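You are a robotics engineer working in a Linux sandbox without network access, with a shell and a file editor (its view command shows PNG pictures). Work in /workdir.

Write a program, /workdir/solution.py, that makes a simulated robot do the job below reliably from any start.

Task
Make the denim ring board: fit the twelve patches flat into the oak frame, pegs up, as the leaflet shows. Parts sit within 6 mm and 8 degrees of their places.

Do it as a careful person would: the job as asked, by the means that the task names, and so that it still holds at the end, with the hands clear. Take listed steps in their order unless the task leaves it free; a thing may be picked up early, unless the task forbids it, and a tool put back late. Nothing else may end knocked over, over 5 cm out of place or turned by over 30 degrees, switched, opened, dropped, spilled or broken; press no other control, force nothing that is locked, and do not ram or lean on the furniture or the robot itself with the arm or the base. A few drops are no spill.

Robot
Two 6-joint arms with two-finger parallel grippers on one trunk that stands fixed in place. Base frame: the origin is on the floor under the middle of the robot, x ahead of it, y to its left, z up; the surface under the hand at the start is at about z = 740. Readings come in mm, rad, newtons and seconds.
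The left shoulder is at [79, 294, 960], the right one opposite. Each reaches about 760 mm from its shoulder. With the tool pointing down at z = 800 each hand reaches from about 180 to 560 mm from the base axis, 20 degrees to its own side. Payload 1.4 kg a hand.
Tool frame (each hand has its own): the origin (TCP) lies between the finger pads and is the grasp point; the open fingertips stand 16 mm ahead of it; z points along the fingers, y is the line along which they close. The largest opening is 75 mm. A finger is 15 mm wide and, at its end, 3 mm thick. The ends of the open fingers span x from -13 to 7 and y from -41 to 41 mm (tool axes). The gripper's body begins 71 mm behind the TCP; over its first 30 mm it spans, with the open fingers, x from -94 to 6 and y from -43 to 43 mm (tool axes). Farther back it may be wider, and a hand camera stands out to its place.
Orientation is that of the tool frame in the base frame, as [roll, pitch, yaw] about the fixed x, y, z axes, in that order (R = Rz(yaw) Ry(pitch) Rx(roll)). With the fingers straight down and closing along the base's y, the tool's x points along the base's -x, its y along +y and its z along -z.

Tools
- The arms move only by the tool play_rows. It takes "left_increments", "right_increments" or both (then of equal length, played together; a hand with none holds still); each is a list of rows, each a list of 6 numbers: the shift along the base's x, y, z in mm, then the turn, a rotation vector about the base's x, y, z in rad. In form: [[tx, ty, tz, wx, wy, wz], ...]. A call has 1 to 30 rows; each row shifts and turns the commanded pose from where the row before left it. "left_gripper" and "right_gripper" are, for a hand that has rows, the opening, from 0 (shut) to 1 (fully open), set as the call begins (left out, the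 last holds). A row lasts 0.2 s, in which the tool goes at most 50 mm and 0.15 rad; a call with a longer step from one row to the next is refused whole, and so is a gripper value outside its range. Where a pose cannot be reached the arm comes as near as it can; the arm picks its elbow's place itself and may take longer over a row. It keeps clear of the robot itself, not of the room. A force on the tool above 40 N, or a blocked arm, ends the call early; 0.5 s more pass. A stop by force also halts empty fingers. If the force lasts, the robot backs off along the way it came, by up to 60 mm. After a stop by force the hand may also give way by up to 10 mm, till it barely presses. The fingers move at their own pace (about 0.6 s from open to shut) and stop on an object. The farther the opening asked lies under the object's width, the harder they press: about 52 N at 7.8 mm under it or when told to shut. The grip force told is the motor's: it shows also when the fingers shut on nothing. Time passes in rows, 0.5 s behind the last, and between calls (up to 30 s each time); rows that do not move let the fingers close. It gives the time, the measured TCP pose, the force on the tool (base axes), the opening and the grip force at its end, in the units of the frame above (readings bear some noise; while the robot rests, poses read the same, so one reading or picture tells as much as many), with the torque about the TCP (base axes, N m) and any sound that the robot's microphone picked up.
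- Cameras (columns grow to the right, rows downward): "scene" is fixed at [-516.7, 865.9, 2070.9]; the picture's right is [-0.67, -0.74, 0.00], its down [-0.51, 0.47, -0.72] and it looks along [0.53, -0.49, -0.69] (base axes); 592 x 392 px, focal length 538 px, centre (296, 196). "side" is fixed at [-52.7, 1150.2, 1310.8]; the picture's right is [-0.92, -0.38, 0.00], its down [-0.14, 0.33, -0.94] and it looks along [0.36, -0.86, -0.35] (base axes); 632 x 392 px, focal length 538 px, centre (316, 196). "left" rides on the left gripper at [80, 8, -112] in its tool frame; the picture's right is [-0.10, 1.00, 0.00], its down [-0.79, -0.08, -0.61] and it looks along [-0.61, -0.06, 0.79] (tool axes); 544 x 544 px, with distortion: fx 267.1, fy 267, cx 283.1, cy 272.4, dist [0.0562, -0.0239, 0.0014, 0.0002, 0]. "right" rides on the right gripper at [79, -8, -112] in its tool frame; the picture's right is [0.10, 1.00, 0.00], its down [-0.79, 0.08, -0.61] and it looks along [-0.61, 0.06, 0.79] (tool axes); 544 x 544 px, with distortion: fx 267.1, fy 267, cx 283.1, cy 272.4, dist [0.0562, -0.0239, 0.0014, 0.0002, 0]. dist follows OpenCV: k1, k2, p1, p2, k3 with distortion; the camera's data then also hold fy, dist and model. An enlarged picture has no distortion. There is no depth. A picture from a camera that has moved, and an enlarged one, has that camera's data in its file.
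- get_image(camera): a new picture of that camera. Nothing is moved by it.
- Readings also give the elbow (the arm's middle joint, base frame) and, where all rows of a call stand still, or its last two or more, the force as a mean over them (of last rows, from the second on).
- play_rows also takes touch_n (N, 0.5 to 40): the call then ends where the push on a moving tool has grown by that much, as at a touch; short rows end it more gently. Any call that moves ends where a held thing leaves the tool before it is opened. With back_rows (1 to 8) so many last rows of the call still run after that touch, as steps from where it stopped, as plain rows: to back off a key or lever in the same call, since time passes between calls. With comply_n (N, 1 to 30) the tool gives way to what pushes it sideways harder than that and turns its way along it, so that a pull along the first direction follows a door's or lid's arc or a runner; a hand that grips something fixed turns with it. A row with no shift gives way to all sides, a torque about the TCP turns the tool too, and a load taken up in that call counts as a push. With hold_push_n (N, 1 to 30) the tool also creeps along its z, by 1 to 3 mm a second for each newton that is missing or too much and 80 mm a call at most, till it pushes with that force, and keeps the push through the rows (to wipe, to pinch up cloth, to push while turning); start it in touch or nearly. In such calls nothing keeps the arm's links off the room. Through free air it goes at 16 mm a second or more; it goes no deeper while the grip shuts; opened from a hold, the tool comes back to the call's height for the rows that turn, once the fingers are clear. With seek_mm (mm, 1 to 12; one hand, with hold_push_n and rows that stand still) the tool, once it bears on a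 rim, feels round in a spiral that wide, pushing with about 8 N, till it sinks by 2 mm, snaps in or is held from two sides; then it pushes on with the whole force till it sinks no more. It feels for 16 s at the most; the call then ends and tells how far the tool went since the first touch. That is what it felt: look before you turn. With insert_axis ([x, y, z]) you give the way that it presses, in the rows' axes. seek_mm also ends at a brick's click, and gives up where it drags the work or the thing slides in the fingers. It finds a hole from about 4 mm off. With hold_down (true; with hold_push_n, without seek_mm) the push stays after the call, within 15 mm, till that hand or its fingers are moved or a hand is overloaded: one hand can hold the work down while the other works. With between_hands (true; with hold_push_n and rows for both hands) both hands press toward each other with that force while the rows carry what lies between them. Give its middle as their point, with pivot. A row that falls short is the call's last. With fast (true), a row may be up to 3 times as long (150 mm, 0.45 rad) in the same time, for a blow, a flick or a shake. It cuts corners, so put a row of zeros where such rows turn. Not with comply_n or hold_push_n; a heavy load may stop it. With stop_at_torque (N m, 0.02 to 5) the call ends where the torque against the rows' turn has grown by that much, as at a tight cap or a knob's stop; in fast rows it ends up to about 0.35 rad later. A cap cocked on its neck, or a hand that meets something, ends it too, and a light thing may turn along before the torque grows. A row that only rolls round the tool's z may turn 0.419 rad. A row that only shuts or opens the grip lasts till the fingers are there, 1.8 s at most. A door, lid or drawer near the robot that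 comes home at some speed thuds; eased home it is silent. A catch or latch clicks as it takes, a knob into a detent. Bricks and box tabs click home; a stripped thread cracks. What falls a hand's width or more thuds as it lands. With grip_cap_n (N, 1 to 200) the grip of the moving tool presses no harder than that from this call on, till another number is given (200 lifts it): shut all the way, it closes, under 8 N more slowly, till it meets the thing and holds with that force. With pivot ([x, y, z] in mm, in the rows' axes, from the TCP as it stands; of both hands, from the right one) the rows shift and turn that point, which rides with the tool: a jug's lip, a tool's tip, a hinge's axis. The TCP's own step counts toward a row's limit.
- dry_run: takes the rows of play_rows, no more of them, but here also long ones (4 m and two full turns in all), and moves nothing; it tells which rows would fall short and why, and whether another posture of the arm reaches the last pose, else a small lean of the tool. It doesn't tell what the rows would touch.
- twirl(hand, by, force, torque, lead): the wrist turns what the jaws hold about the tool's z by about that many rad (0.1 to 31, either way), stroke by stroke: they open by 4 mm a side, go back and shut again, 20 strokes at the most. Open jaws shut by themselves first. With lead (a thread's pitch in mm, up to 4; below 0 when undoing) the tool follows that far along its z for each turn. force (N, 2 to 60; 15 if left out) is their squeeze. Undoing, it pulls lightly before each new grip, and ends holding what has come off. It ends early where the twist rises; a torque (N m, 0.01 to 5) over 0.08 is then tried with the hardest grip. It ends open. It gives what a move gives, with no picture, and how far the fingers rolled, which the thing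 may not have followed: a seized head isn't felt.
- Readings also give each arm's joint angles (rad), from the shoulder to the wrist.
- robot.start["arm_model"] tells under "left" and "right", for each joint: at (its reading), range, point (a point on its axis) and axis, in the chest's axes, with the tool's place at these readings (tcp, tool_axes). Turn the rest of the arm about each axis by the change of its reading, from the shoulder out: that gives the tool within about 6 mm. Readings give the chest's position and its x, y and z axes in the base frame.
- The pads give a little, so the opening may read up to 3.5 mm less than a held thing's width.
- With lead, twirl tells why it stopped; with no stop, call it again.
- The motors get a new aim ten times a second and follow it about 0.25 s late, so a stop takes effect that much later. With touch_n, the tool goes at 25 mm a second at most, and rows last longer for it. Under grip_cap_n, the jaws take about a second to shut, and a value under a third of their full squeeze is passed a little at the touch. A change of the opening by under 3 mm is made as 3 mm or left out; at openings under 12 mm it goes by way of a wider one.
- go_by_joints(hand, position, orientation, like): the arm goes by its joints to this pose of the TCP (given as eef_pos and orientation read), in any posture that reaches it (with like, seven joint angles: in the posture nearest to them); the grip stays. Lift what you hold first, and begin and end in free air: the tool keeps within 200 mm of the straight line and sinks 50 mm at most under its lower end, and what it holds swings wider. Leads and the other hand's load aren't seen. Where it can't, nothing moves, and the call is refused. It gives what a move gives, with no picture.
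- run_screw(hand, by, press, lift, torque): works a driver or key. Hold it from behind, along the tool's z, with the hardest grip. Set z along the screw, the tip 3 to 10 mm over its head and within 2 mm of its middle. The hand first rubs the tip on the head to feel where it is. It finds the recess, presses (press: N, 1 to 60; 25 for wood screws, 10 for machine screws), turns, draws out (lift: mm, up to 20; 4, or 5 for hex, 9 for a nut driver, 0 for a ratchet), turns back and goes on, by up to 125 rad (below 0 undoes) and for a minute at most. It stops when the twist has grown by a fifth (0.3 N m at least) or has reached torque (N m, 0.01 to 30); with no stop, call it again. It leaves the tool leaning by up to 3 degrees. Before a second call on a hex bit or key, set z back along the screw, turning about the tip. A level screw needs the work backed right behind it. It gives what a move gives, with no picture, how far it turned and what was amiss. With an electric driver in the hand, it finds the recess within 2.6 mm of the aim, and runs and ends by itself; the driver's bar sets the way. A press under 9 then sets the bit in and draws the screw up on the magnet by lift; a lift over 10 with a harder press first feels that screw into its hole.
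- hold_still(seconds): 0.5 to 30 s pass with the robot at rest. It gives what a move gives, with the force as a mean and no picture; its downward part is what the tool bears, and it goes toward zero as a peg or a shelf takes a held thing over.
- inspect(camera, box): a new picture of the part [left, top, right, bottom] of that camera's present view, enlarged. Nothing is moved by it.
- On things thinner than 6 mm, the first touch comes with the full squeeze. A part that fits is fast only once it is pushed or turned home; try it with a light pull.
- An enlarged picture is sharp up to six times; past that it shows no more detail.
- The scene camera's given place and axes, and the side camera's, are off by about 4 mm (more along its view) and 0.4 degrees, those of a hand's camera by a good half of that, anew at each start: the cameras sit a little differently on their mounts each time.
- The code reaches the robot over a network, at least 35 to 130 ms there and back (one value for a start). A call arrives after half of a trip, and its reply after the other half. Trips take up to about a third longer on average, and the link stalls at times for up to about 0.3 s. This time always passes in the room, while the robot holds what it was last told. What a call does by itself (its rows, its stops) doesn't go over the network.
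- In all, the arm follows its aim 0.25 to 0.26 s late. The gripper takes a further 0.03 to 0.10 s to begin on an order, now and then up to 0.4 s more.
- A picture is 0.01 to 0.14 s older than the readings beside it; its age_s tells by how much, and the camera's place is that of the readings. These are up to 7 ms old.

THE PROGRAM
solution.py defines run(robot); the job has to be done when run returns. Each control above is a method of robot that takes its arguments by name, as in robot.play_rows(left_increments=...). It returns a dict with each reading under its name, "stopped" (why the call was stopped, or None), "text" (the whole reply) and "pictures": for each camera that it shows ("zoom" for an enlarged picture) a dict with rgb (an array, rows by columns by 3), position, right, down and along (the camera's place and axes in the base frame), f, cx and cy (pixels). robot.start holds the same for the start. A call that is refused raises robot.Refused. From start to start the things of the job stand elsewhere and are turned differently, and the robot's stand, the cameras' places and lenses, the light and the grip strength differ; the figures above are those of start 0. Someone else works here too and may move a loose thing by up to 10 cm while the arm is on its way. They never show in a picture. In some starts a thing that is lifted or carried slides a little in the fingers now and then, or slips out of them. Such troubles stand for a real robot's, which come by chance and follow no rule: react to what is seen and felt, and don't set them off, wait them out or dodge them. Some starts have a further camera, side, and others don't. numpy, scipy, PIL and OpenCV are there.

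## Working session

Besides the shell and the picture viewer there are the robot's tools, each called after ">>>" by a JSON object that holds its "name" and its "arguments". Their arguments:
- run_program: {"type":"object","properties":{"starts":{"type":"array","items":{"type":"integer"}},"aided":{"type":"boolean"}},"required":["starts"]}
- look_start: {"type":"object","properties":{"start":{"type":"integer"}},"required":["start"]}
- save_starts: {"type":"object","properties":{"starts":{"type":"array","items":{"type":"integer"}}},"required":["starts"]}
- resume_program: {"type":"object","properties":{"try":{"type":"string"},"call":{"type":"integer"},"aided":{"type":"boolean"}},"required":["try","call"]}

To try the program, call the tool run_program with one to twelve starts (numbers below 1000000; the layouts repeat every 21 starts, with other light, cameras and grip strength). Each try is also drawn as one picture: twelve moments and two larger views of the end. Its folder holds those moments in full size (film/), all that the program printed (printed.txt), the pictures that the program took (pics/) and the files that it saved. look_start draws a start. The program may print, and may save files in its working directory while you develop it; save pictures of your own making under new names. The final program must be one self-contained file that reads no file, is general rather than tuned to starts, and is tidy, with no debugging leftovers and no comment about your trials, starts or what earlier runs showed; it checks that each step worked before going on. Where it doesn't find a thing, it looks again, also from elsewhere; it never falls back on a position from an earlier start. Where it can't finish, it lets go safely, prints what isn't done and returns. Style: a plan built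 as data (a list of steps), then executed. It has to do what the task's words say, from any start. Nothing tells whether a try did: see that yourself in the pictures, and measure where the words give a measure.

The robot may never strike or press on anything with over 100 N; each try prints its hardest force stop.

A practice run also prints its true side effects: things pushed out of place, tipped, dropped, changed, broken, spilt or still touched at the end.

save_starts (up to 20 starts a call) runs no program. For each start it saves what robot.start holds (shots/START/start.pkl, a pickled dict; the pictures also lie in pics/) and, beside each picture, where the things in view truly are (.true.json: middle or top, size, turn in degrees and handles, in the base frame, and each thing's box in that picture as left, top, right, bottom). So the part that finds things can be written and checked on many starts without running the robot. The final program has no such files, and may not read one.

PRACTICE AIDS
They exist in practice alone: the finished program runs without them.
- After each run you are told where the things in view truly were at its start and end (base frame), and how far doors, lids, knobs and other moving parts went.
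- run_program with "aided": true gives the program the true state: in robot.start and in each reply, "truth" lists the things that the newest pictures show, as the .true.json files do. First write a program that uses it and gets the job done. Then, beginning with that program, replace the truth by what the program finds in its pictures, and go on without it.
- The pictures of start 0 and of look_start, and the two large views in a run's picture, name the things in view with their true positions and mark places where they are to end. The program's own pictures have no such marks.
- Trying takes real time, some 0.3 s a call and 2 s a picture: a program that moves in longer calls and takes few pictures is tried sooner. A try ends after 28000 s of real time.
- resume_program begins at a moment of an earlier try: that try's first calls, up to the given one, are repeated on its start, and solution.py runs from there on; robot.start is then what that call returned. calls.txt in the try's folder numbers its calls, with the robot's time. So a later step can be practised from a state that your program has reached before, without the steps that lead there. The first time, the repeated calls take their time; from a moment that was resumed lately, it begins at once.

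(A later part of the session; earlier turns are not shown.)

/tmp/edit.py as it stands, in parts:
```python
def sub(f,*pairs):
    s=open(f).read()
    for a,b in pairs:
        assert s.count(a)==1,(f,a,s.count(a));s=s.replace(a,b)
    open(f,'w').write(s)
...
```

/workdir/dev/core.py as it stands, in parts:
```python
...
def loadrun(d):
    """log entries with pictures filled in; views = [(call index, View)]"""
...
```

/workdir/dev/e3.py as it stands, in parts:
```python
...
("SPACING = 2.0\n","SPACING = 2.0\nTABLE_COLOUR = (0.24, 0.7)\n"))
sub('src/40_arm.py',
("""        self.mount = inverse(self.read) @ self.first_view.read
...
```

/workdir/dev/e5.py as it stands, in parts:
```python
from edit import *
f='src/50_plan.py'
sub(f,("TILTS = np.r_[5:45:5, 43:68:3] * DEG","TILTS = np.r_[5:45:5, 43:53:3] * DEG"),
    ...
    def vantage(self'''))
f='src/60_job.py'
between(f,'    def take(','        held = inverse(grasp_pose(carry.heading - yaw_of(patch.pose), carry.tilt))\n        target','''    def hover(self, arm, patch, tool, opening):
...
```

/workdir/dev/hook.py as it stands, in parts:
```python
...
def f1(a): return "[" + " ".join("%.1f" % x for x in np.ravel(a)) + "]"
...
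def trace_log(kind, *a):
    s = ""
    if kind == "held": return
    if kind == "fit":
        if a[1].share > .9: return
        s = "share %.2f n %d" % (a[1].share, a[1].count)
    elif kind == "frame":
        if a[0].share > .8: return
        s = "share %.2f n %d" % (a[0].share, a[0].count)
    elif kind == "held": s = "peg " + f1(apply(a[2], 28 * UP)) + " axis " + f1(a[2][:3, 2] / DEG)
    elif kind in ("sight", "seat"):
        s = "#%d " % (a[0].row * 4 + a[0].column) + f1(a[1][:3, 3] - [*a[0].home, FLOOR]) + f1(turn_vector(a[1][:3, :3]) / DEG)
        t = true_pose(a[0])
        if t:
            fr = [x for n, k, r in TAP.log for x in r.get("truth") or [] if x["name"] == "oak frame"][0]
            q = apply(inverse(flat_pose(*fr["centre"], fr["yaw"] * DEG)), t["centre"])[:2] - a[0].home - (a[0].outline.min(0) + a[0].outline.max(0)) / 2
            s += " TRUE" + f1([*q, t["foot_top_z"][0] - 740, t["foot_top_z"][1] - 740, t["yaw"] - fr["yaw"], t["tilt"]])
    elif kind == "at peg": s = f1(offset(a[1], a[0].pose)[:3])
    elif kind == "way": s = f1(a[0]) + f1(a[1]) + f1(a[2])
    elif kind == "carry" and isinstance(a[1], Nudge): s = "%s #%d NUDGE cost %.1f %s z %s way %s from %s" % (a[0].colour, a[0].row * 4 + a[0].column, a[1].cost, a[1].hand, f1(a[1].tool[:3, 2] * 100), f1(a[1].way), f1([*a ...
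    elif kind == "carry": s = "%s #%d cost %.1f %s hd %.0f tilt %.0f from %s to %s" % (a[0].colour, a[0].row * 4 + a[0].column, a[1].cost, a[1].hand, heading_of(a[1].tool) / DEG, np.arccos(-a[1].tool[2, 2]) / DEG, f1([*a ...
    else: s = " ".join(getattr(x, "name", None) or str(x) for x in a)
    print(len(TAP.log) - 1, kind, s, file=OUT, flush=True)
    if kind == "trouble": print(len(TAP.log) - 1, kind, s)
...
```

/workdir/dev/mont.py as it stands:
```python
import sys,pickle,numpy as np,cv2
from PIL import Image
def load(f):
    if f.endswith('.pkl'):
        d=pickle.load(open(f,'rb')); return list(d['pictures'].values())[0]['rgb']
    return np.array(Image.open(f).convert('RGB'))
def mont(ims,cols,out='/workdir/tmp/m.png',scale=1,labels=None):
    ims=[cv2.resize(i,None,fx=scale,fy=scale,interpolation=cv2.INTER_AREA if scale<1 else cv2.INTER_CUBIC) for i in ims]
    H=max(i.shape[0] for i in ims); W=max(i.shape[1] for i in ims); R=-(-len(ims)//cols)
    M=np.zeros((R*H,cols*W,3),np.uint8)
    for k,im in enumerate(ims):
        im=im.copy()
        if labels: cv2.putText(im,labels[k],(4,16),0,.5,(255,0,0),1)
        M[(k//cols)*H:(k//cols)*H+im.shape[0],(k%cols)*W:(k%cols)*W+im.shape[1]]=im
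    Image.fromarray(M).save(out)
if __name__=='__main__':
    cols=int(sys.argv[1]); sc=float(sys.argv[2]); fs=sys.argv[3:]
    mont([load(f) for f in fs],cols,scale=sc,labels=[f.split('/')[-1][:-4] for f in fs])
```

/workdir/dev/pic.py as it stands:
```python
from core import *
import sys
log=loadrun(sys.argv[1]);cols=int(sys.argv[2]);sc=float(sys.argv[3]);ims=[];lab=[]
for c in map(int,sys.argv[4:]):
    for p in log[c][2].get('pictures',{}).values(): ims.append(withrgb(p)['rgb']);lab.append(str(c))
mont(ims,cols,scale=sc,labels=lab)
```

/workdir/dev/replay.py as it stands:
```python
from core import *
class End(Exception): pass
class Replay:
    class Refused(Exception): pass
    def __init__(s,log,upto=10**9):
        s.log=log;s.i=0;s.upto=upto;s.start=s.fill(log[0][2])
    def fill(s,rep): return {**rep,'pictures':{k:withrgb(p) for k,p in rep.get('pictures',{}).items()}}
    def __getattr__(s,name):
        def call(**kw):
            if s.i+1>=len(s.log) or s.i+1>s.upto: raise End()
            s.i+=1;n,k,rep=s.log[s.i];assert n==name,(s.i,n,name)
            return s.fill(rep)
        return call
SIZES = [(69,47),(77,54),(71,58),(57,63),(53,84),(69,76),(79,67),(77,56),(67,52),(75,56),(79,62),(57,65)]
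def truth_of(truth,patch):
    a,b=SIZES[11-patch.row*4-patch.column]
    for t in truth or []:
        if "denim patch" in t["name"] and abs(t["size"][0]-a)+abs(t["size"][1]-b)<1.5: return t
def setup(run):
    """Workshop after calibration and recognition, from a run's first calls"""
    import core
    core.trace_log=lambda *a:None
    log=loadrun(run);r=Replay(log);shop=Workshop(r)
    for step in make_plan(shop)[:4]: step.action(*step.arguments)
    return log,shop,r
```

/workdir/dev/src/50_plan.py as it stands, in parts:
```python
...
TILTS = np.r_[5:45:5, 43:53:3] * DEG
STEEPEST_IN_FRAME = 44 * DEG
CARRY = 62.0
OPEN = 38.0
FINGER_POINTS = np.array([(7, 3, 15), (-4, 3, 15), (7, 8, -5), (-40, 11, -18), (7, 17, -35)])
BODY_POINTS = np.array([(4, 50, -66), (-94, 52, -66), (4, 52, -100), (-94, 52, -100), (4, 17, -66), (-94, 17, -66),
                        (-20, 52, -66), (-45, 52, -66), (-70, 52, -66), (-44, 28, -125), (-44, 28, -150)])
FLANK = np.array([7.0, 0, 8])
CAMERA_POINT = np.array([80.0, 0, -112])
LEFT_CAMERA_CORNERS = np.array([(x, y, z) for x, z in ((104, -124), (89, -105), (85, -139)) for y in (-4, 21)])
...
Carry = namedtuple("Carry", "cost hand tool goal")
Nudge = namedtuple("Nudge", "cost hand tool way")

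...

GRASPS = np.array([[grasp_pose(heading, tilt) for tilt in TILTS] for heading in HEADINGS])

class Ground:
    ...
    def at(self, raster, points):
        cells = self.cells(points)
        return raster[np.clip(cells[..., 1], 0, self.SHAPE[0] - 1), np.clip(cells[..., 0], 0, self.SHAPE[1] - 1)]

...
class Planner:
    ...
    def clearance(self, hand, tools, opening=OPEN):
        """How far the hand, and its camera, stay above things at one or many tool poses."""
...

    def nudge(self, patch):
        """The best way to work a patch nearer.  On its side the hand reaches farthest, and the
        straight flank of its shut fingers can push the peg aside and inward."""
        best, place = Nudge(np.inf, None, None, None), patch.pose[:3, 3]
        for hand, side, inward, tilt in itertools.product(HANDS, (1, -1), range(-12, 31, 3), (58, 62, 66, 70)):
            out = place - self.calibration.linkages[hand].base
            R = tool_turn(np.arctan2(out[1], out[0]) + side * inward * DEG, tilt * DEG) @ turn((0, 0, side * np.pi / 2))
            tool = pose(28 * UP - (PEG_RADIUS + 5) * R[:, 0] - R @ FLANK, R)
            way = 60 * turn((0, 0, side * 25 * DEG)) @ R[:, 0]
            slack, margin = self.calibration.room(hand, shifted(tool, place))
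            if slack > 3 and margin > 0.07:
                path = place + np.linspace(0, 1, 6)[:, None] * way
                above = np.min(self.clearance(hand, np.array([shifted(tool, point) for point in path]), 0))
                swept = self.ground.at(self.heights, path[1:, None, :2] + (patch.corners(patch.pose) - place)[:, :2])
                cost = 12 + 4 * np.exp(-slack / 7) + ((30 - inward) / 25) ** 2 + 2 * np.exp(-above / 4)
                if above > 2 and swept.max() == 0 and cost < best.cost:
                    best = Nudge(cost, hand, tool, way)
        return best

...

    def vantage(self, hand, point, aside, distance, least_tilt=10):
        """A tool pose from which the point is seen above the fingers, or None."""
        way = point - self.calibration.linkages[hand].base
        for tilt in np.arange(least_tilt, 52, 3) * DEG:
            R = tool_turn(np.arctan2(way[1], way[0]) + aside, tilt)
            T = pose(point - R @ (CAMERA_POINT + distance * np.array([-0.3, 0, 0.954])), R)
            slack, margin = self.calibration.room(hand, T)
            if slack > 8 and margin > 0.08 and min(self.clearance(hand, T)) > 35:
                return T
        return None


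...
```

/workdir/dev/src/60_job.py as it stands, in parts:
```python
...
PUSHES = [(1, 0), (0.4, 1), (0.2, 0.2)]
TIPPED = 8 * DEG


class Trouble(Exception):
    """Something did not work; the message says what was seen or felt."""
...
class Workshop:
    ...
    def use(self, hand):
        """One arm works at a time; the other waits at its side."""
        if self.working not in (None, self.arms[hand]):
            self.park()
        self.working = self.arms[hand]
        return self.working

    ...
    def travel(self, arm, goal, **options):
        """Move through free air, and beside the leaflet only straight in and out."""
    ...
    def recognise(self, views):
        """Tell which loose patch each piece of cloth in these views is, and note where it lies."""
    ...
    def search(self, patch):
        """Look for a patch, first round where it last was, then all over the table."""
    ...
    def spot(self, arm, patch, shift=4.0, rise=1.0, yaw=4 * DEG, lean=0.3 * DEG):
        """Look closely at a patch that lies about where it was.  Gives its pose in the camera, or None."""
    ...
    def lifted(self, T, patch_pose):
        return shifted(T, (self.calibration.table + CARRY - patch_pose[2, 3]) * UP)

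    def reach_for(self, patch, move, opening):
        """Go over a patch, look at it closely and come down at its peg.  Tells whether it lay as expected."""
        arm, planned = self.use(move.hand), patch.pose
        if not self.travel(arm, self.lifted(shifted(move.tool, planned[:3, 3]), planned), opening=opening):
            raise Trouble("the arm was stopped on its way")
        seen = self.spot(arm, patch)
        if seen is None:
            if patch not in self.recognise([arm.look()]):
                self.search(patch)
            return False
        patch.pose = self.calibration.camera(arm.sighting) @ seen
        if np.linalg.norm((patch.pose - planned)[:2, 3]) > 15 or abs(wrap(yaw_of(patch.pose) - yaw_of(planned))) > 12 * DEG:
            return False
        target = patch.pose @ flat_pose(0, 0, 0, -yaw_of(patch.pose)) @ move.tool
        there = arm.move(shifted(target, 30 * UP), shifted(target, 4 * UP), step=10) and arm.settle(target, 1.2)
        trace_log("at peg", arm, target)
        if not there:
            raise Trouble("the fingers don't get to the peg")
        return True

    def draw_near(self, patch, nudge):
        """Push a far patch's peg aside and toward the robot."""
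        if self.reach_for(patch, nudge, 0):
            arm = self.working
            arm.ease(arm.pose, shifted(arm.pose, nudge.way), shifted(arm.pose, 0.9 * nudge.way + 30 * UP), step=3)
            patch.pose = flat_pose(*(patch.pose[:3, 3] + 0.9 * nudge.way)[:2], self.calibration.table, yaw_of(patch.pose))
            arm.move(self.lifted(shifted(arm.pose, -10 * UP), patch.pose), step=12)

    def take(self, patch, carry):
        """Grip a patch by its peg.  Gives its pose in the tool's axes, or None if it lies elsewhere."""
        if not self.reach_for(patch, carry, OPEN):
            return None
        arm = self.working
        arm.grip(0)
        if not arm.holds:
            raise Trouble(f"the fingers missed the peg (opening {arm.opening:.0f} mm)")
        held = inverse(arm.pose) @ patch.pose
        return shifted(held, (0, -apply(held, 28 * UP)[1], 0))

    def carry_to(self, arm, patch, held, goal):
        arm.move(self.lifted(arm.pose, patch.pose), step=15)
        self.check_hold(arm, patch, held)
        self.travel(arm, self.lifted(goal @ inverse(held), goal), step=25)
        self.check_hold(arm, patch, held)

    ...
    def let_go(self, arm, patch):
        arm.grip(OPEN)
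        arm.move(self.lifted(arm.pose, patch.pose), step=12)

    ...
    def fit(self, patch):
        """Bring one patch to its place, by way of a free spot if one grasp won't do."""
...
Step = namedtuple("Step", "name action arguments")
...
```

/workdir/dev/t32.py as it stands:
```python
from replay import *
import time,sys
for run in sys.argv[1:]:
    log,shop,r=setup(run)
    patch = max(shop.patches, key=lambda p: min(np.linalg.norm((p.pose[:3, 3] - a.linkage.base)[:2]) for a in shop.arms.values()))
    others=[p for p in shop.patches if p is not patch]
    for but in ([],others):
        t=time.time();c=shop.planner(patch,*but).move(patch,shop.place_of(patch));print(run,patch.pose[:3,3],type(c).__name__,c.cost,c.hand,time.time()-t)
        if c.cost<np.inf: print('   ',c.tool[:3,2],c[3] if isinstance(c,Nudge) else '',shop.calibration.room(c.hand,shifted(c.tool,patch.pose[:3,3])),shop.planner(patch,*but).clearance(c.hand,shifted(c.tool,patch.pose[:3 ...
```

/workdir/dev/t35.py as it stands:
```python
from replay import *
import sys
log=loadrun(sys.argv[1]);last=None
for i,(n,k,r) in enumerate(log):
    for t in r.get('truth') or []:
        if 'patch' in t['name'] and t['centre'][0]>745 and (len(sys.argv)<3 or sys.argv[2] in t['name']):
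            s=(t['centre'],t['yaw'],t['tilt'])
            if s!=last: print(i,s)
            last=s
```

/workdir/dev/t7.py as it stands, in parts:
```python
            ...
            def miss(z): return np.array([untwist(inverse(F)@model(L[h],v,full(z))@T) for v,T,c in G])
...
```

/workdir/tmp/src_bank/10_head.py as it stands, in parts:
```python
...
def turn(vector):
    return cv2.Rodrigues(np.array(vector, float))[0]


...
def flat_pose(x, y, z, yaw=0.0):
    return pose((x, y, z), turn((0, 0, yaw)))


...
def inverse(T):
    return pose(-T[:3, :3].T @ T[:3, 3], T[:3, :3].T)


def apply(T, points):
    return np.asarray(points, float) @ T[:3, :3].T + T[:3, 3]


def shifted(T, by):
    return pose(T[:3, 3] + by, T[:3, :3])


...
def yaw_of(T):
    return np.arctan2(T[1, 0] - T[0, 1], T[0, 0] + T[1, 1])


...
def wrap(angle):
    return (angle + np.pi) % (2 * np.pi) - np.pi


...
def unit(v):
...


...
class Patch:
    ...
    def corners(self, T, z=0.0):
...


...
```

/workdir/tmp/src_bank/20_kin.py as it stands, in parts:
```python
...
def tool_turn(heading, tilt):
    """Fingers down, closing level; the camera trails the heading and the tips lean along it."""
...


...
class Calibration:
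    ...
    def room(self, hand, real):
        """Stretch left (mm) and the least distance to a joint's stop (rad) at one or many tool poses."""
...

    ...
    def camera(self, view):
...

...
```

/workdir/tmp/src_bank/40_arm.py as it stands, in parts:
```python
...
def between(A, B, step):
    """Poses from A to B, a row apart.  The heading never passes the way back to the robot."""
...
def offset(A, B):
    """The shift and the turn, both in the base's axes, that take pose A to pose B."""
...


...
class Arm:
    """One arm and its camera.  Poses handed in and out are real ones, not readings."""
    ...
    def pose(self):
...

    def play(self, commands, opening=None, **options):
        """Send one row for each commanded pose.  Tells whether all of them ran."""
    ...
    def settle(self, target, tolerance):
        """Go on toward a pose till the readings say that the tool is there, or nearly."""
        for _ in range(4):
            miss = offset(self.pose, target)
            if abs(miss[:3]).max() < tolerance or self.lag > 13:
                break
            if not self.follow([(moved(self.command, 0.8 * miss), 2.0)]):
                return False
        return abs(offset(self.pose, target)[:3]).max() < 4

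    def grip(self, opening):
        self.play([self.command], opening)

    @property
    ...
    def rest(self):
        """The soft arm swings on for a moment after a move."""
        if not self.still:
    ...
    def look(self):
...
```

```bash
cd /workdir/dev; python3 - <<'E'
from edit import *
sub('src/50_plan.py',
('FLANK = np.array([7.0, 0, 8])\n','FINGER_CORNER = np.array([7.0, 0, 15.5])\n'),
('Nudge = namedtuple("Nudge", "cost hand tool way")','Drag = namedtuple("Drag", "cost hand tool way")'),
('OPEN = 38.0\n','OPEN, WIDE = 38.0, 46.0\n'),
('STEEPEST_IN_FRAME = 44 * DEG\n','''STEEPEST_IN_FRAME = 44 * DEG
# A hand reaches farthest tilted till its camera is nearly on the table, and banked to keep the camera off it.
FAR_LEANS = np.array([(54, 0), (56, 15), (58, 25), (59, 32), (60, 38), (61, 43), (62, 48)]) * DEG
WITHIN_REACH = 670.0
'''),
('''GRASPS = np.array(''','''def far_pinch_pose(heading, tilt, bank):
    """The banked tool at the peg of a patch that lies at the origin, the corner of its lower finger on the cloth."""
    R, low = turn((bank, 0, 0)) @ tool_turn(0, tilt), -1 if bank > 0 else 1
    width = 2 * PEG_RADIUS * np.cos(bank) + (PEG_TOP - THICK) * abs(np.sin(bank))
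    corner = R @ (FINGER_CORNER + (0, low * width / 2, 0))
    return flat_pose(0, 0, 0, heading) @ pose((3, low * PEG_RADIUS, THICK) - corner, R)


GRASPS = np.array('''))
between('src/50_plan.py','    def nudge(self, patch):','    def vantage(','''    def drag(self, patch):
        """The best way to slide a patch nearer that is too far off to be lifted."""
        best, place = Drag(np.inf, None, None, None), patch.pose[:3, 3]
        for hand, (tilt, bank), aside in itertools.product(HANDS, FAR_LEANS, np.arange(-50, 51, 5) * DEG):
            out = (place - self.calibration.linkages[hand].base) * (1, 1, 0)
            tool = far_pinch_pose(np.arctan2(out[1], out[0]) + aside, tilt, HANDS[hand] * bank)
            slack, margin = self.calibration.room(hand, shifted(tool, place))
            for veer in np.array([0, 25, -25]) * DEG if slack > 2 and margin > 0.07 else ():
                way = -max(np.linalg.norm(out) - WITHIN_REACH, 30) * turn((0, 0, veer)) @ unit(out) / np.cos(veer)
                path = place + np.linspace(0, 1, 6)[:, None] * way
                above = np.min(self.clearance(hand, np.array([shifted(tool, point) for point in path])))
                swept = self.ground.at(self.heights, path[1:, None, :2] + (patch.corners(patch.pose) - place)[:, :2])
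                cost = 12 + 6 * np.exp(-slack / 5) + (bank / (25 * DEG)) ** 2 + abs(veer)
                if above > 0 and swept.max() == 0 and cost < best.cost:
                    best = Drag(cost, hand, tool, way)
        return best

    def move(self, patch, goal):
        """A carry if the peg is within reach, else a drag."""
        carry = self.carry(patch, goal)
        return carry if carry.cost < np.inf or patch.pose[2, 3] > self.calibration.table + 7 else self.drag(patch)

''')
between('src/60_job.py','    def reach_for(','    def carry_to(','''    def reach_for(self, patch, move, opening):
        """Go over a patch and look at it closely.  Gives the tool's pose at its peg, or None if it lies elsewhere."""
        arm, planned = self.use(move.hand), patch.pose
        if not self.travel(arm, self.lifted(shifted(move.tool, planned[:3, 3]), planned), opening=opening):
            raise Trouble("the arm was stopped on its way")
        seen = self.spot(arm, patch)
        if seen is None:
            if patch not in self.recognise([arm.look()]):
                self.search(patch)
            return None
        patch.pose = self.calibration.camera(arm.sighting) @ seen
        if np.linalg.norm((patch.pose - planned)[:2, 3]) > 15 or abs(wrap(yaw_of(patch.pose) - yaw_of(planned))) > 12 * DEG:
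            return None
        return patch.pose @ flat_pose(0, 0, 0, -yaw_of(patch.pose)) @ move.tool

    def draw_near(self, patch, drag):
        """Pinch a far patch's peg lightly and slide the patch toward the robot."""
        target = self.reach_for(patch, drag, WIDE)
        if target is None:
            return
        arm = self.working
        arm.move(shifted(target, 35 * UP), shifted(target, 15 * UP), step=10)
        arm.settle(shifted(target, 12 * UP), (1.2, 1.2, 4))
        trace_log("at peg", arm, target)
        arm.ease(arm.pose, shifted(arm.pose, (target[2, 3] - 4 - arm.pose[2, 3]) * UP))
        trace_log("at peg", arm, target)
        arm.grip(0, LIGHT_GRIP)
        trace_log("grip", arm.opening)
        before = arm.pose
        arm.ease(before, shifted(before, drag.way), step=4)
        trace_log("grip", arm.opening)
        slid = offset(before, arm.pose)[:2] * (arm.opening > PEG_RADIUS)
        patch.pose = flat_pose(*patch.pose[:2, 3] + slid, self.calibration.table, yaw_of(patch.pose))
        self.let_go(arm, patch)

    def take(self, patch, carry):
        """Grip a patch by its peg.  Gives its pose in the tool's axes, or None if it lies elsewhere."""
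        target = self.reach_for(patch, carry, OPEN)
        if target is None:
            return None
        arm = self.working
        there = arm.move(shifted(target, 30 * UP), shifted(target, 4 * UP), step=10) and arm.settle(target, 1.2)
        trace_log("at peg", arm, target)
        if not there:
            raise Trouble("the fingers don't get to the peg")
        arm.grip(0)
        if not arm.holds:
            raise Trouble(f"the fingers missed the peg (opening {arm.opening:.0f} mm)")
        held = inverse(arm.pose) @ patch.pose
        return shifted(held, (0, -apply(held, 28 * UP)[1], 0))

''')
s=open('src/60_job.py').read().replace('Nudge','Drag').replace("TIPPED = 8 * DEG\n","TIPPED = 8 * DEG\nLIGHT_GRIP = 5.0\n");open('src/60_job.py','w').write(s)
sub('src/60_job.py',("        arm.grip(OPEN)\n","        arm.grip(max(OPEN, arm.opening + 14) if arm.opening < OPEN - 3 else arm.opening)\n"))
sub('src/40_arm.py',('''    def grip(self, opening):
        self.play([self.command], opening)
''','''    def grip(self, opening, force=200.0):
        self.play([self.command], opening, grip_cap_n=force)
'''),("if abs(miss[:3]).max() < tolerance or","if (abs(miss[:3]) < tolerance).all() or"))
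s=open('hook.py').read().replace('Nudge','Drag').replace('NUDGE','DRAG').replace('f1(a[1].tool[:3, 2] * 100)','"bank %.0f" % (np.arcsin(a[1].tool[2, 1]) / DEG)').replace('f1(offset(a[1], a[0].pose)[:3])','f1(offset(a[1], a[0].pose)[:3]) + " lag %.0f" % a[0].lag');open('hook.py','w').write(s)
sub('t32.py',('Nudge','Drag'))
E
cat > exp_far.py <<'E'
_make_plan = make_plan
class Done(Exception): pass
def make_plan(shop):
    plan = _make_plan(shop)[:4]
    def far():
        patch = max(shop.patches, key=lambda p: min(np.linalg.norm((p.pose[:3, 3] - a.linkage.base)[:2]) for a in shop.arms.values()))
        aside = shop.set_aside
        def set_aside(arm, moving, held, goal):
            aside(arm, moving, held, goal)
            if moving is patch: raise Done
        def insert(arm, moving, held):
            shop.let_go(arm, moving); raise Done
        shop.set_aside = set_aside; shop.insert = insert
        try: shop.fit(patch)
        except Done: pass
    return plan + [Step("far", far, ())]
_ease = Arm.ease
def ease(self, *a, **k):
    self.rest(); self.robot.inspect(camera=self.hand, box=[190, 170, 390, 370])
    return _ease(self, *a, **k)
Arm.ease = ease
E
sed -i 's/c.tool\[:3,2\],/np.arcsin(c.tool[2,1])\/DEG,/; s/patch.pose\[:3,3\]),0))/patch.pose[:3,3])))/' t32.py; python3 t32.py 019_start2 019_start7 019_start13 019_start15; ./build.sh hook.py exp_far.py
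```

```text
019_start2 [ 795.38 -237.94  740.05] Drag 15.576355955685678 right 0.3971436023712158
    -38.0 [-64.99 -37.27   0.  ] (np.float64(9.892712964006876), np.float64(0.5472734023131405)) [np.float64(4.355032004005466), np.float64(4.007264820896694)]
019_start2 [ 795.38 -237.94  740.05] Drag 14.55438754194657 right 0.9153087139129639
    -38.0 [-67.66  -5.72   0.  ] (np.float64(16.011987909082507), np.float64(0.5924018777013833)) [np.float64(4.355032004005466), np.float64(4.007264820896694)]
019_start7 [800.66 187.41 739.91] Drag 17.317913587501877 left 0.37735652923583984
    48.0 [-72.74  48.43   0.  ] (np.float64(8.0673080060198), np.float64(0.476294998163292)) [np.float64(0.8932023830889193), np.float64(3.7538644408379014)]
019_start7 [800.66 187.41 739.91] Drag 16.881581274503294 left 0.8673450946807861
    48.0 [-78.3   11.92   0.  ] (np.float64(8.0673080060198), np.float64(0.476294998163292)) [np.float64(4.020408611897437), np.float64(3.7538644408379014)]
019_start13 [ 756.25 -492.14  740.09] Drag 13.166776872870207 right 0.33043885231018066
    -25.0 [-50.33  13.9    0.  ] (np.float64(17.914289598779362), np.float64(0.663440646196876)) [np.float64(5.124175502652861), np.float64(4.935346500017317)]
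019_start13 [ 756.25 -492.14  740.09] Drag 13.166776872870207 right 1.0057048797607422
    -25.0 [-50.33  13.9    0.  ] (np.float64(17.914289598779362), np.float64(0.663440646196876)) [np.float64(5.124175502652861), np.float64(4.935346500017317)]
019_start15 [791.51 289.92 740.04] Drag 13.704776347093285 left 0.5189387798309326
    25.0 [-61.77   0.87   0.  ] (np.float64(10.708171169470745), np.float64(0.598132756551849)) [np.float64(5.124175502652861), np.float64(4.935346500017317)]
019_start15 [791.51 289.92 740.04] Drag 13.704776347093285 left 0.9915835857391357
    25.0 [-61.77   0.87   0.  ] (np.float64(10.708171169470745), np.float64(0.598132756551849)) [np.float64(5.124175502652861), np.float64(4.935346500017317)]
1621 ../solution.py
```

>>> {"name": "run_program", "arguments": {"starts": [2,7,15,28], "aided": true}}

```text
start 2: the program ran to its end; ended at 166 s after 124 calls; force stops 0; side effects: none; picture: runs/021_start2/film.png
truly, at the start (base frame, mm): dark denim patch middle [412.0, -149.0, 758.0], turned 65.0 degrees; pale denim patch middle [574.0, 484.0, 758.0], turned -70.0 degrees; grey denim patch middle [639.0, -333.0, 758.0], turned -115.0 degrees; cream denim patch middle [364.0, 345.0, 758.0], turned 30.0 degrees; grey denim patch middle [678.0, 428.0, 758.0], turned -91.0 degrees; cream denim patch middle [297.0, -306.0, 758.0], turned -172.0 degrees; dark denim patch middle [570.0, 275.0, 758.0], turned -169.0 degrees; pale denim patch middle [294.0, 61.0, 758.0], turned 118.0 degrees; pale denim patch middle [798.0, -245.0, 758.0], turned 96.0 degrees; dark denim patch middle [553.0, 378.0, 758.0], turned 48.0 degrees; cream denim patch middle [634.0, -188.0, 758.0], turned -109.0 degrees; grey denim patch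 middle [382.0, 449.0, 758.0], turned -84.0 degrees; oak frame middle [510.0, 80.0, 749.0], turned -90.0 degrees
truly, at the end (base frame, mm): dark denim patch middle [412.0, -149.0, 758.0], turned 65.0 degrees; pale denim patch middle [574.0, 484.0, 758.0], turned -70.0 degrees; grey denim patch middle [639.0, -333.0, 758.0], turned -115.0 degrees; cream denim patch middle [364.0, 345.0, 758.0], turned 30.0 degrees; grey denim patch middle [678.0, 428.0, 758.0], turned -91.0 degrees; cream denim patch middle [297.0, -306.0, 758.0], turned -172.0 degrees; dark denim patch middle [570.0, 275.0, 758.0], turned -169.0 degrees; pale denim patch middle [294.0, 61.0, 758.0], turned 118.0 degrees; pale denim patch middle [317.0, -24.0, 759.0], turned -172.0 degrees; dark denim patch middle [553.0, 378.0, 758.0], turned 48.0 degrees; cream denim patch middle [658.0, -129.0, 759.0], turned -119.0 degrees; grey denim patch middle [382.0, 449.0, 758.0], turned -84.0 degrees
All twelve patches lie flat at their places.
calls 124 cpu 7

start 7: the program ran to its end; ended at 187 s after 136 calls; force stops 0; side effects: none; picture: runs/021_start7/film.png
truly, at the start (base frame, mm): dark denim patch middle [400.0, -314.0, 758.0], turned -11.0 degrees; pale denim patch middle [680.0, 154.0, 758.0], turned -66.0 degrees; grey denim patch middle [674.0, -283.0, 758.0], turned 86.0 degrees; cream denim patch middle [567.0, 143.0, 758.0], turned -85.0 degrees; grey denim patch middle [794.0, 193.0, 758.0], turned 100.0 degrees; cream denim patch middle [483.0, -434.0, 758.0], turned 53.0 degrees; dark denim patch middle [512.0, 298.0, 758.0], turned -69.0 degrees; pale denim patch middle [339.0, -147.0, 758.0], turned -139.0 degrees; pale denim patch middle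 [566.0, -614.0, 758.0], turned 57.0 degrees; dark denim patch middle [291.0, 0.0, 758.0], turned 50.0 degrees; cream denim patch middle [611.0, -413.0, 758.0], turned -77.0 degrees; grey denim patch middle [360.0, 311.0, 758.0], turned 39.0 degrees; oak frame middle [510.0, -120.0, 749.0], turned -90.0 degrees
truly, at the end (base frame, mm): dark denim patch middle [400.0, -314.0, 758.0], turned -11.0 degrees; pale denim patch middle [680.0, 154.0, 758.0], turned -66.0 degrees; grey denim patch middle [674.0, -283.0, 758.0], turned 86.0 degrees; cream denim patch middle [567.0, 143.0, 758.0], turned -85.0 degrees; grey denim patch middle [807.0, 250.0, 759.0], turned 110.0 degrees; cream denim patch middle [483.0, -434.0, 758.0], turned 53.0 degrees; dark denim patch middle [512.0, 298.0, 758.0], turned -69.0 degrees; pale denim patch middle [339.0, -147.0, 758.0], turned -139.0 degrees; pale denim patch middle [566.0, -614.0, 758.0], turned 57.0 degrees; dark denim patch middle [291.0, 0.0, 758.0], turned 50.0 degrees; cream denim patch middle [611.0, -413.0, 758.0], turned -77.0 degrees; grey denim patch middle [360.0, 311.0, 758.0], turned 39.0 degrees; red square mop pad middle [480.0, 495.0, 753.0], turned -100.0 degrees; teal square mop pad middle [477.0, 570.0, 753.0], turned -82.0 degrees; red square mop pad middle [555.0, 492.0, 753.0], turned -76.0 degrees; teal square mop pad middle [553.0, 568.0, 753.0], turned -85.0 degrees
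Could not far: no hand reaches it.
Not done: far
calls 136 cpu 9

start 15: the program ran to its end; ended at 126 s after 103 calls; force stops 0; side effects: none; picture: runs/021_start15/film.png
truly, at the start (base frame, mm): dark denim patch middle [510.0, -214.0, 758.0], turned -53.0 degrees; pale denim patch middle [610.0, 264.0, 758.0], turned -85.0 degrees; grey denim patch middle [442.0, -448.0, 758.0], turned -123.0 degrees; cream denim patch middle [341.0, 182.0, 758.0], turned -104.0 degrees; grey denim patch middle [794.0, 289.0, 758.0], turned 34.0 degrees; cream denim patch middle [543.0, -326.0, 758.0], turned -116.0 degrees; dark denim patch middle [490.0, 197.0, 758.0], turned 4.0 degrees; pale denim patch middle [415.0, -327.0, 758.0], turned -40.0 degrees; pale denim patch middle [670.0, -522.0, 758.0], turned -172.0 degrees; dark denim patch middle [502.0, 281.0, 758.0], turned 9.0 degrees; cream denim patch middle [642.0, -254.0, 758.0], turned -90.0 degrees; grey denim patch middle [628.0, 425.0, 758.0], turned 22.0 degrees; red square mop pad middle [480.0, 595.0, 753.0], turned -100.0 degrees; teal square mop pad middle [477.0, 670.0, 753.0], turned -82.0 degrees; red square mop pad middle [555.0, 592.0, 753.0], turned -76.0 degrees; teal square mop pad middle [553.0, 668.0, 753.0], turned -85.0 degrees
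truly, at the end (base frame, mm): dark denim patch middle [510.0, -214.0, 758.0], turned -53.0 degrees; pale denim patch middle [610.0, 264.0, 758.0], turned -85.0 degrees; grey denim patch middle [442.0, -448.0, 758.0], turned -123.0 degrees; cream denim patch middle [341.0, 182.0, 758.0], turned -104.0 degrees; grey denim patch middle [561.0, 375.0, 759.0], turned 6.0 degrees; cream denim patch middle [543.0, -326.0, 758.0], turned -116.0 degrees; dark denim patch middle [490.0, 197.0, 758.0], turned 4.0 degrees; pale denim patch middle [415.0, -327.0, 758.0], turned -40.0 degrees; pale denim patch middle [670.0, -522.0, 758.0], turned -172.0 degrees; dark denim patch middle [502.0, 281.0, 758.0], turned 9.0 degrees; cream denim patch middle [642.0, -254.0, 758.0], turned -90.0 degrees; grey denim patch middle [628.0, 425.0, 758.0], turned 22.0 degrees; red square mop pad middle [480.0, 595.0, 753.0], turned -100.0 degrees; teal square mop pad middle [477.0, 670.0, 753.0], turned -82.0 degrees; red square mop pad middle [555.0, 592.0, 753.0], turned -76.0 degrees; teal square mop pad middle [553.0, 668.0, 753.0], turned -85.0 degrees
All twelve patches lie flat at their places.
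calls 103 cpu 6

start 28: the program ran to its end; ended at 216 s after 170 calls; force stops 0; side effects: none; picture: runs/021_start28/film.png
truly, at the start (base frame, mm): dark denim patch middle [400.0, -314.0, 758.0], turned -11.0 degrees; pale denim patch middle [680.0, 154.0, 758.0], turned -66.0 degrees; grey denim patch middle [674.0, -283.0, 758.0], turned 86.0 degrees; cream denim patch middle [567.0, 143.0, 758.0], turned -85.0 degrees; grey denim patch middle [794.0, 193.0, 758.0], turned 100.0 degrees; cream denim patch middle [483.0, -434.0, 758.0], turned 53.0 degrees; dark denim patch middle [512.0, 298.0, 758.0], turned -69.0 degrees; pale denim patch middle [339.0, -147.0, 758.0], turned -139.0 degrees; pale denim patch middle [566.0, -614.0, 758.0], turned 57.0 degrees; dark denim patch middle [291.0, 0.0, 758.0], turned 50.0 degrees; cream denim patch middle [611.0, -413.0, 758.0], turned -77.0 degrees; grey denim patch middle [360.0, 311.0, 758.0], turned 39.0 degrees; oak frame middle [510.0, -120.0, 749.0], turned -90.0 degrees
truly, at the end (base frame, mm): dark denim patch middle [400.0, -314.0, 758.0], turned -11.0 degrees; pale denim patch middle [680.0, 154.0, 758.0], turned -66.0 degrees; grey denim patch middle [674.0, -283.0, 758.0], turned 86.0 degrees; cream denim patch middle [567.0, 143.0, 758.0], turned -85.0 degrees; grey denim patch middle [359.0, 101.0, 759.0], turned 20.0 degrees; cream denim patch middle [483.0, -434.0, 758.0], turned 53.0 degrees; dark denim patch middle [512.0, 298.0, 758.0], turned -69.0 degrees; pale denim patch middle [339.0, -147.0, 758.0], turned -139.0 degrees; pale denim patch middle [566.0, -614.0, 758.0], turned 57.0 degrees; dark denim patch middle [291.0, 0.0, 758.0], turned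 50.0 degrees; cream denim patch middle [611.0, -413.0, 758.0], turned -77.0 degrees; grey denim patch middle [360.0, 311.0, 758.0], turned 39.0 degrees; red square mop pad middle [480.0, 495.0, 753.0], turned -100.0 degrees; red square mop pad middle [555.0, 492.0, 753.0], turned -76.0 degrees; red toe mop pad middle [514.0, 649.0, 753.0], turned -102.0 degrees
140 trouble grey patch 4 of row 2 the arm was stopped on its way
All twelve patches lie flat at their places.
calls 170 cpu 10
```

```bash
cd /workdir/dev; for s in 2 7 15 28; do echo == $s; grep -v shift ../runs/021_start$s/trace.txt; python3 t35.py 021_start$s $( [ $s = 2 ] && echo pale || echo grey); done
```

```text
== 2
54 frame share 0.00 n 0
54 frame share 0.00 n 0
54 frame share 0.00 n 0
54 frame share 0.00 n 0
73 carry pale #3 DRAG cost 15.5 right z bank -38 way [-64.9 -37.0 0.0] from [795.3 -239.6 740.1 95.0]
80 at peg [-0.1 0.1 9.8] lag 4
83 at peg [2.8 0.3 7.1] lag 15
84 grip 14.8
87 grip 13.6
89 carry pale #3 cost 7.1 right hd -0 tilt 49 from [736.4 -279.4 740.1 95.7] to [320.0 -20.0]
92 fit share 0.03 n 2
93 carry pale #3 DRAG cost 13.7 right z bank -32 way [-44.4 -2.3 0.0] from [773.6 -263.8 740.1 110.0]
97 at peg [0.9 1.1 15.6] lag 2
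100 at peg [6.2 2.9 7.5] lag 14
101 grip 16.4
104 grip 13.4
106 carry pale #3 cost 6.7 right hd -0 tilt 49 from [730.8 -262.7 740.1 113.0] to [320.0 -20.0]
109 fit share 0.88 n 51
109 carry pale #3 cost 8.0 right hd -5 tilt 52 from [750.3 -279.0 741.4 113.3] to [320.0 -20.0]
115 at peg [0.4 -0.2 0.8] lag 5
0 ([798.0, -245.0, 758.0], 96.0, 0)
83 ([798.0, -245.0, 759.0], 96.0, 0)
84 ([804.0, -251.0, 767.0], 97.0, 29)
87 ([746.0, -276.0, 771.0], 111.0, 62)
88 ([769.0, -266.0, 759.0], 113.0, 0)
100 ([770.0, -266.0, 759.0], 113.0, 0)
101 ([777.0, -271.0, 765.0], 115.0, 18)
105 ([748.0, -281.0, 759.0], 113.0, 0)
106 ([747.0, -281.0, 759.0], 113.0, 0)
116 ([747.0, -280.0, 759.0], 113.0, 0)
117 ([748.0, -283.0, 808.0], 112.0, 3)
== 7
70 frame share 0.00 n 0
70 frame share 0.00 n 0
70 frame share 0.00 n 0
70 frame share 0.00 n 0
70 carry grey #7 DRAG cost 17.2 left z bank 48 way [-72.2 48.1 0.0] from [800.1 187.6 739.9 100.0]
77 at peg [-0.0 0.8 10.5] lag 3
80 at peg [3.8 -1.2 10.0] lag 15
81 grip 0.0
84 grip 0.0
86 carry grey #7 DRAG cost 17.2 left z bank 48 way [-72.6 48.1 0.0] from [800.6 189.3 739.9 99.9]
92 at peg [0.0 -0.2 13.4] lag 7
95 at peg [4.9 -2.1 11.0] lag 22
96 grip 0.0
99 grip 0.0
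101 carry grey #7 DRAG cost 17.8 left z bank 48 way [-75.5 48.0 0.0] from [804.7 202.8 739.9 102.8]
104 carry grey #7 DRAG cost 17.5 left z bank 48 way [-81.2 8.9 0.0] from [807.2 218.3 742.5 105.2]
109 at peg [0.5 -0.4 15.7] lag 6
112 at peg [4.9 -2.6 10.6] lag 20
113 grip 0.0
116 grip 0.0
118 carry grey #7 DRAG cost 18.2 left z bank 48 way [-77.2 47.1 0.0] from [807.3 216.8 739.9 105.1]
123 at peg [-0.6 0.1 14.4] lag 6
126 at peg [5.2 -0.9 11.3] lag 20
127 grip 0.0
130 grip 0.0
132 carry grey #7 DRAG cost 18.5 left z bank 48 way [-83.2 8.0 0.0] from [810.2 228.4 739.9 106.7]
135 fit share 0.90 n 79
0 ([794.0, 193.0, 758.0], 100.0, 0)
80 ([795.0, 193.0, 759.0], 100.0, 0)
81 ([798.0, 205.0, 759.0], 103.0, 0)
84 ([797.0, 206.0, 759.0], 103.0, 0)
95 ([799.0, 206.0, 759.0], 103.0, 0)
96 ([803.0, 220.0, 759.0], 106.0, 0)
99 ([800.0, 222.0, 759.0], 105.0, 0)
112 ([801.0, 222.0, 759.0], 105.0, 0)
113 ([804.0, 235.0, 759.0], 107.0, 0)
116 ([803.0, 236.0, 759.0], 107.0, 0)
126 ([805.0, 236.0, 759.0], 107.0, 0)
127 ([808.0, 249.0, 759.0], 110.0, 0)
130 ([807.0, 250.0, 759.0], 110.0, 0)
== 15
54 frame share 0.00 n 0
54 frame share 0.00 n 0
70 frame share 0.00 n 0
70 frame share 0.00 n 0
70 carry grey #7 DRAG cost 13.8 left z bank 25 way [-62.2 0.8 0.0] from [792.0 290.4 740.0 35.0]
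76 at peg [0.5 0.3 11.0] lag 5
79 at peg [3.9 0.7 5.4] lag 14
80 grip 13.0
83 grip 13.4
85 carry grey #7 cost 6.2 left hd -0 tilt 46 from [734.5 295.2 740.0 34.2] to [560.0 380.0]
88 carry grey #7 cost 7.3 left hd -0 tilt 49 from [748.7 301.5 742.0 30.7] to [560.0 380.0]
95 at peg [0.7 -0.2 0.6] lag 4
0 ([794.0, 289.0, 758.0], 34.0, 0)
79 ([794.0, 289.0, 759.0], 34.0, 0)
80 ([800.0, 292.0, 769.0], 27.0, 32)
84 ([749.0, 298.0, 759.0], 30.0, 0)
85 ([748.0, 297.0, 759.0], 30.0, 0)
96 ([749.0, 297.0, 759.0], 31.0, 0)
97 ([747.0, 297.0, 809.0], 31.0, 1)
== 28
70 frame share 0.00 n 0
70 frame share 0.00 n 0
70 frame share 0.00 n 0
70 frame share 0.00 n 0
70 carry grey #7 DRAG cost 17.3 left z bank 48 way [-72.6 48.4 0.0] from [800.5 186.9 739.9 100.0]
76 at peg [-0.2 0.9 12.7] lag 4
79 at peg [4.8 -1.5 10.7] lag 19
80 grip 16.8
83 STOP stopped in row 5 (left hand): the held thing left the tool; the commanded pose is now the measured one
83 grip 0.3
85 carry grey #7 DRAG cost 17.0 left z bank 48 way [-71.6 47.5 0.0] from [799.6 188.8 739.9 99.7]
88 carry grey #7 DRAG cost 15.8 left z bank 43 way [-64.2 41.1 0.0] from [792.7 202.4 741.6 108.0]
93 at peg [0.7 -0.1 13.3] lag 2
96 at peg [3.9 -1.7 8.1] lag 14
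97 grip 17.5
100 STOP stopped in row 6 (left hand): the held thing left the tool; the commanded pose is now the measured one
100 grip 0.0
102 carry grey #7 DRAG cost 15.9 left z bank 43 way [-64.7 40.9 0.0] from [793.5 206.0 739.9 108.2]
105 carry grey #7 DRAG cost 14.5 left z bank 38 way [-59.9 6.0 0.0] from [786.7 227.1 741.8 113.2]
113 at peg [-0.3 0.2 9.5] lag 6
116 at peg [1.9 -0.2 7.7] lag 6
117 STOP stopped in row 1 (left hand): the held thing left the tool; the commanded pose is now the measured one
117 grip 0.0
120 grip 0.0
122 carry grey #7 DRAG cost 14.6 left z bank 38 way [-60.4 5.8 0.0] from [787.4 230.6 739.9 113.5]
126 at peg [-0.8 -0.3 14.0] lag 1
129 at peg [3.6 -1.3 7.5] lag 11
130 grip 19.9
133 STOP stopped in row 9 (left hand): the held thing left the tool; the commanded pose is now the measured one
133 grip 0.0
135 carry grey #7 DRAG cost 14.5 left z bank 38 way [-59.3 4.9 0.0] from [787.2 240.5 739.9 117.1]
138 carry grey #7 DRAG cost 12.8 left z bank 15 way [-34.7 2.3 0.0] from [763.3 253.2 741.9 119.8]
140 trouble grey patch 4 of row 2 the arm was stopped on its way
142 carry grey #7 DRAG cost 12.8 left z bank 15 way [-34.7 2.3 0.0] from [763.3 253.2 741.9 119.8]
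148 at peg [-0.8 0.3 8.9] lag 5
151 at peg [2.5 0.2 6.6] lag 7
152 grip 13.3
155 grip 13.3
157 carry grey #7 cost 7.9 left hd -0 tilt 49 from [731.2 254.7 739.9 119.5] to [360.0 100.0]
162 at peg [1.0 0.6 0.5] lag 3
0 ([794.0, 193.0, 758.0], 100.0, 0)
79 ([796.0, 193.0, 759.0], 100.0, 0)
80 ([799.0, 201.0, 766.0], 108.0, 20)
83 ([785.0, 209.0, 759.0], 108.0, 0)
96 ([786.0, 209.0, 759.0], 108.0, 0)
97 ([790.0, 214.0, 765.0], 112.0, 16)
100 ([775.0, 231.0, 759.0], 113.0, 0)
101 ([779.0, 234.0, 759.0], 113.0, 0)
117 ([780.0, 244.0, 759.0], 117.0, 0)
120 ([779.0, 245.0, 759.0], 117.0, 0)
129 ([780.0, 245.0, 759.0], 117.0, 0)
130 ([781.0, 245.0, 760.0], 118.0, 4)
133 ([755.0, 259.0, 759.0], 120.0, 0)
152 ([756.0, 258.0, 768.0], 127.0, 22)
```

```bash
cd /workdir/dev; python3 - <<'E'
from core import *
for run in ('021_start7','021_start28'):
    log=loadrun(run);print(run,[i for i,(n,k,r) in enumerate(log) if n=='inspect' and k['box']==[190,170,390,370]])
E
python3 pic.py 021_start7 2 0.8 79 83 94 98; cp ../tmp/m.png ../tmp/m1.png;  python3 pic.py 021_start28 2 0.8 78 82 128 132
```

```text
021_start7 [79, 83, 94, 98, 111, 115, 125, 129]
021_start28 [78, 82, 95, 99, 115, 119, 128, 132, 150, 154]
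```

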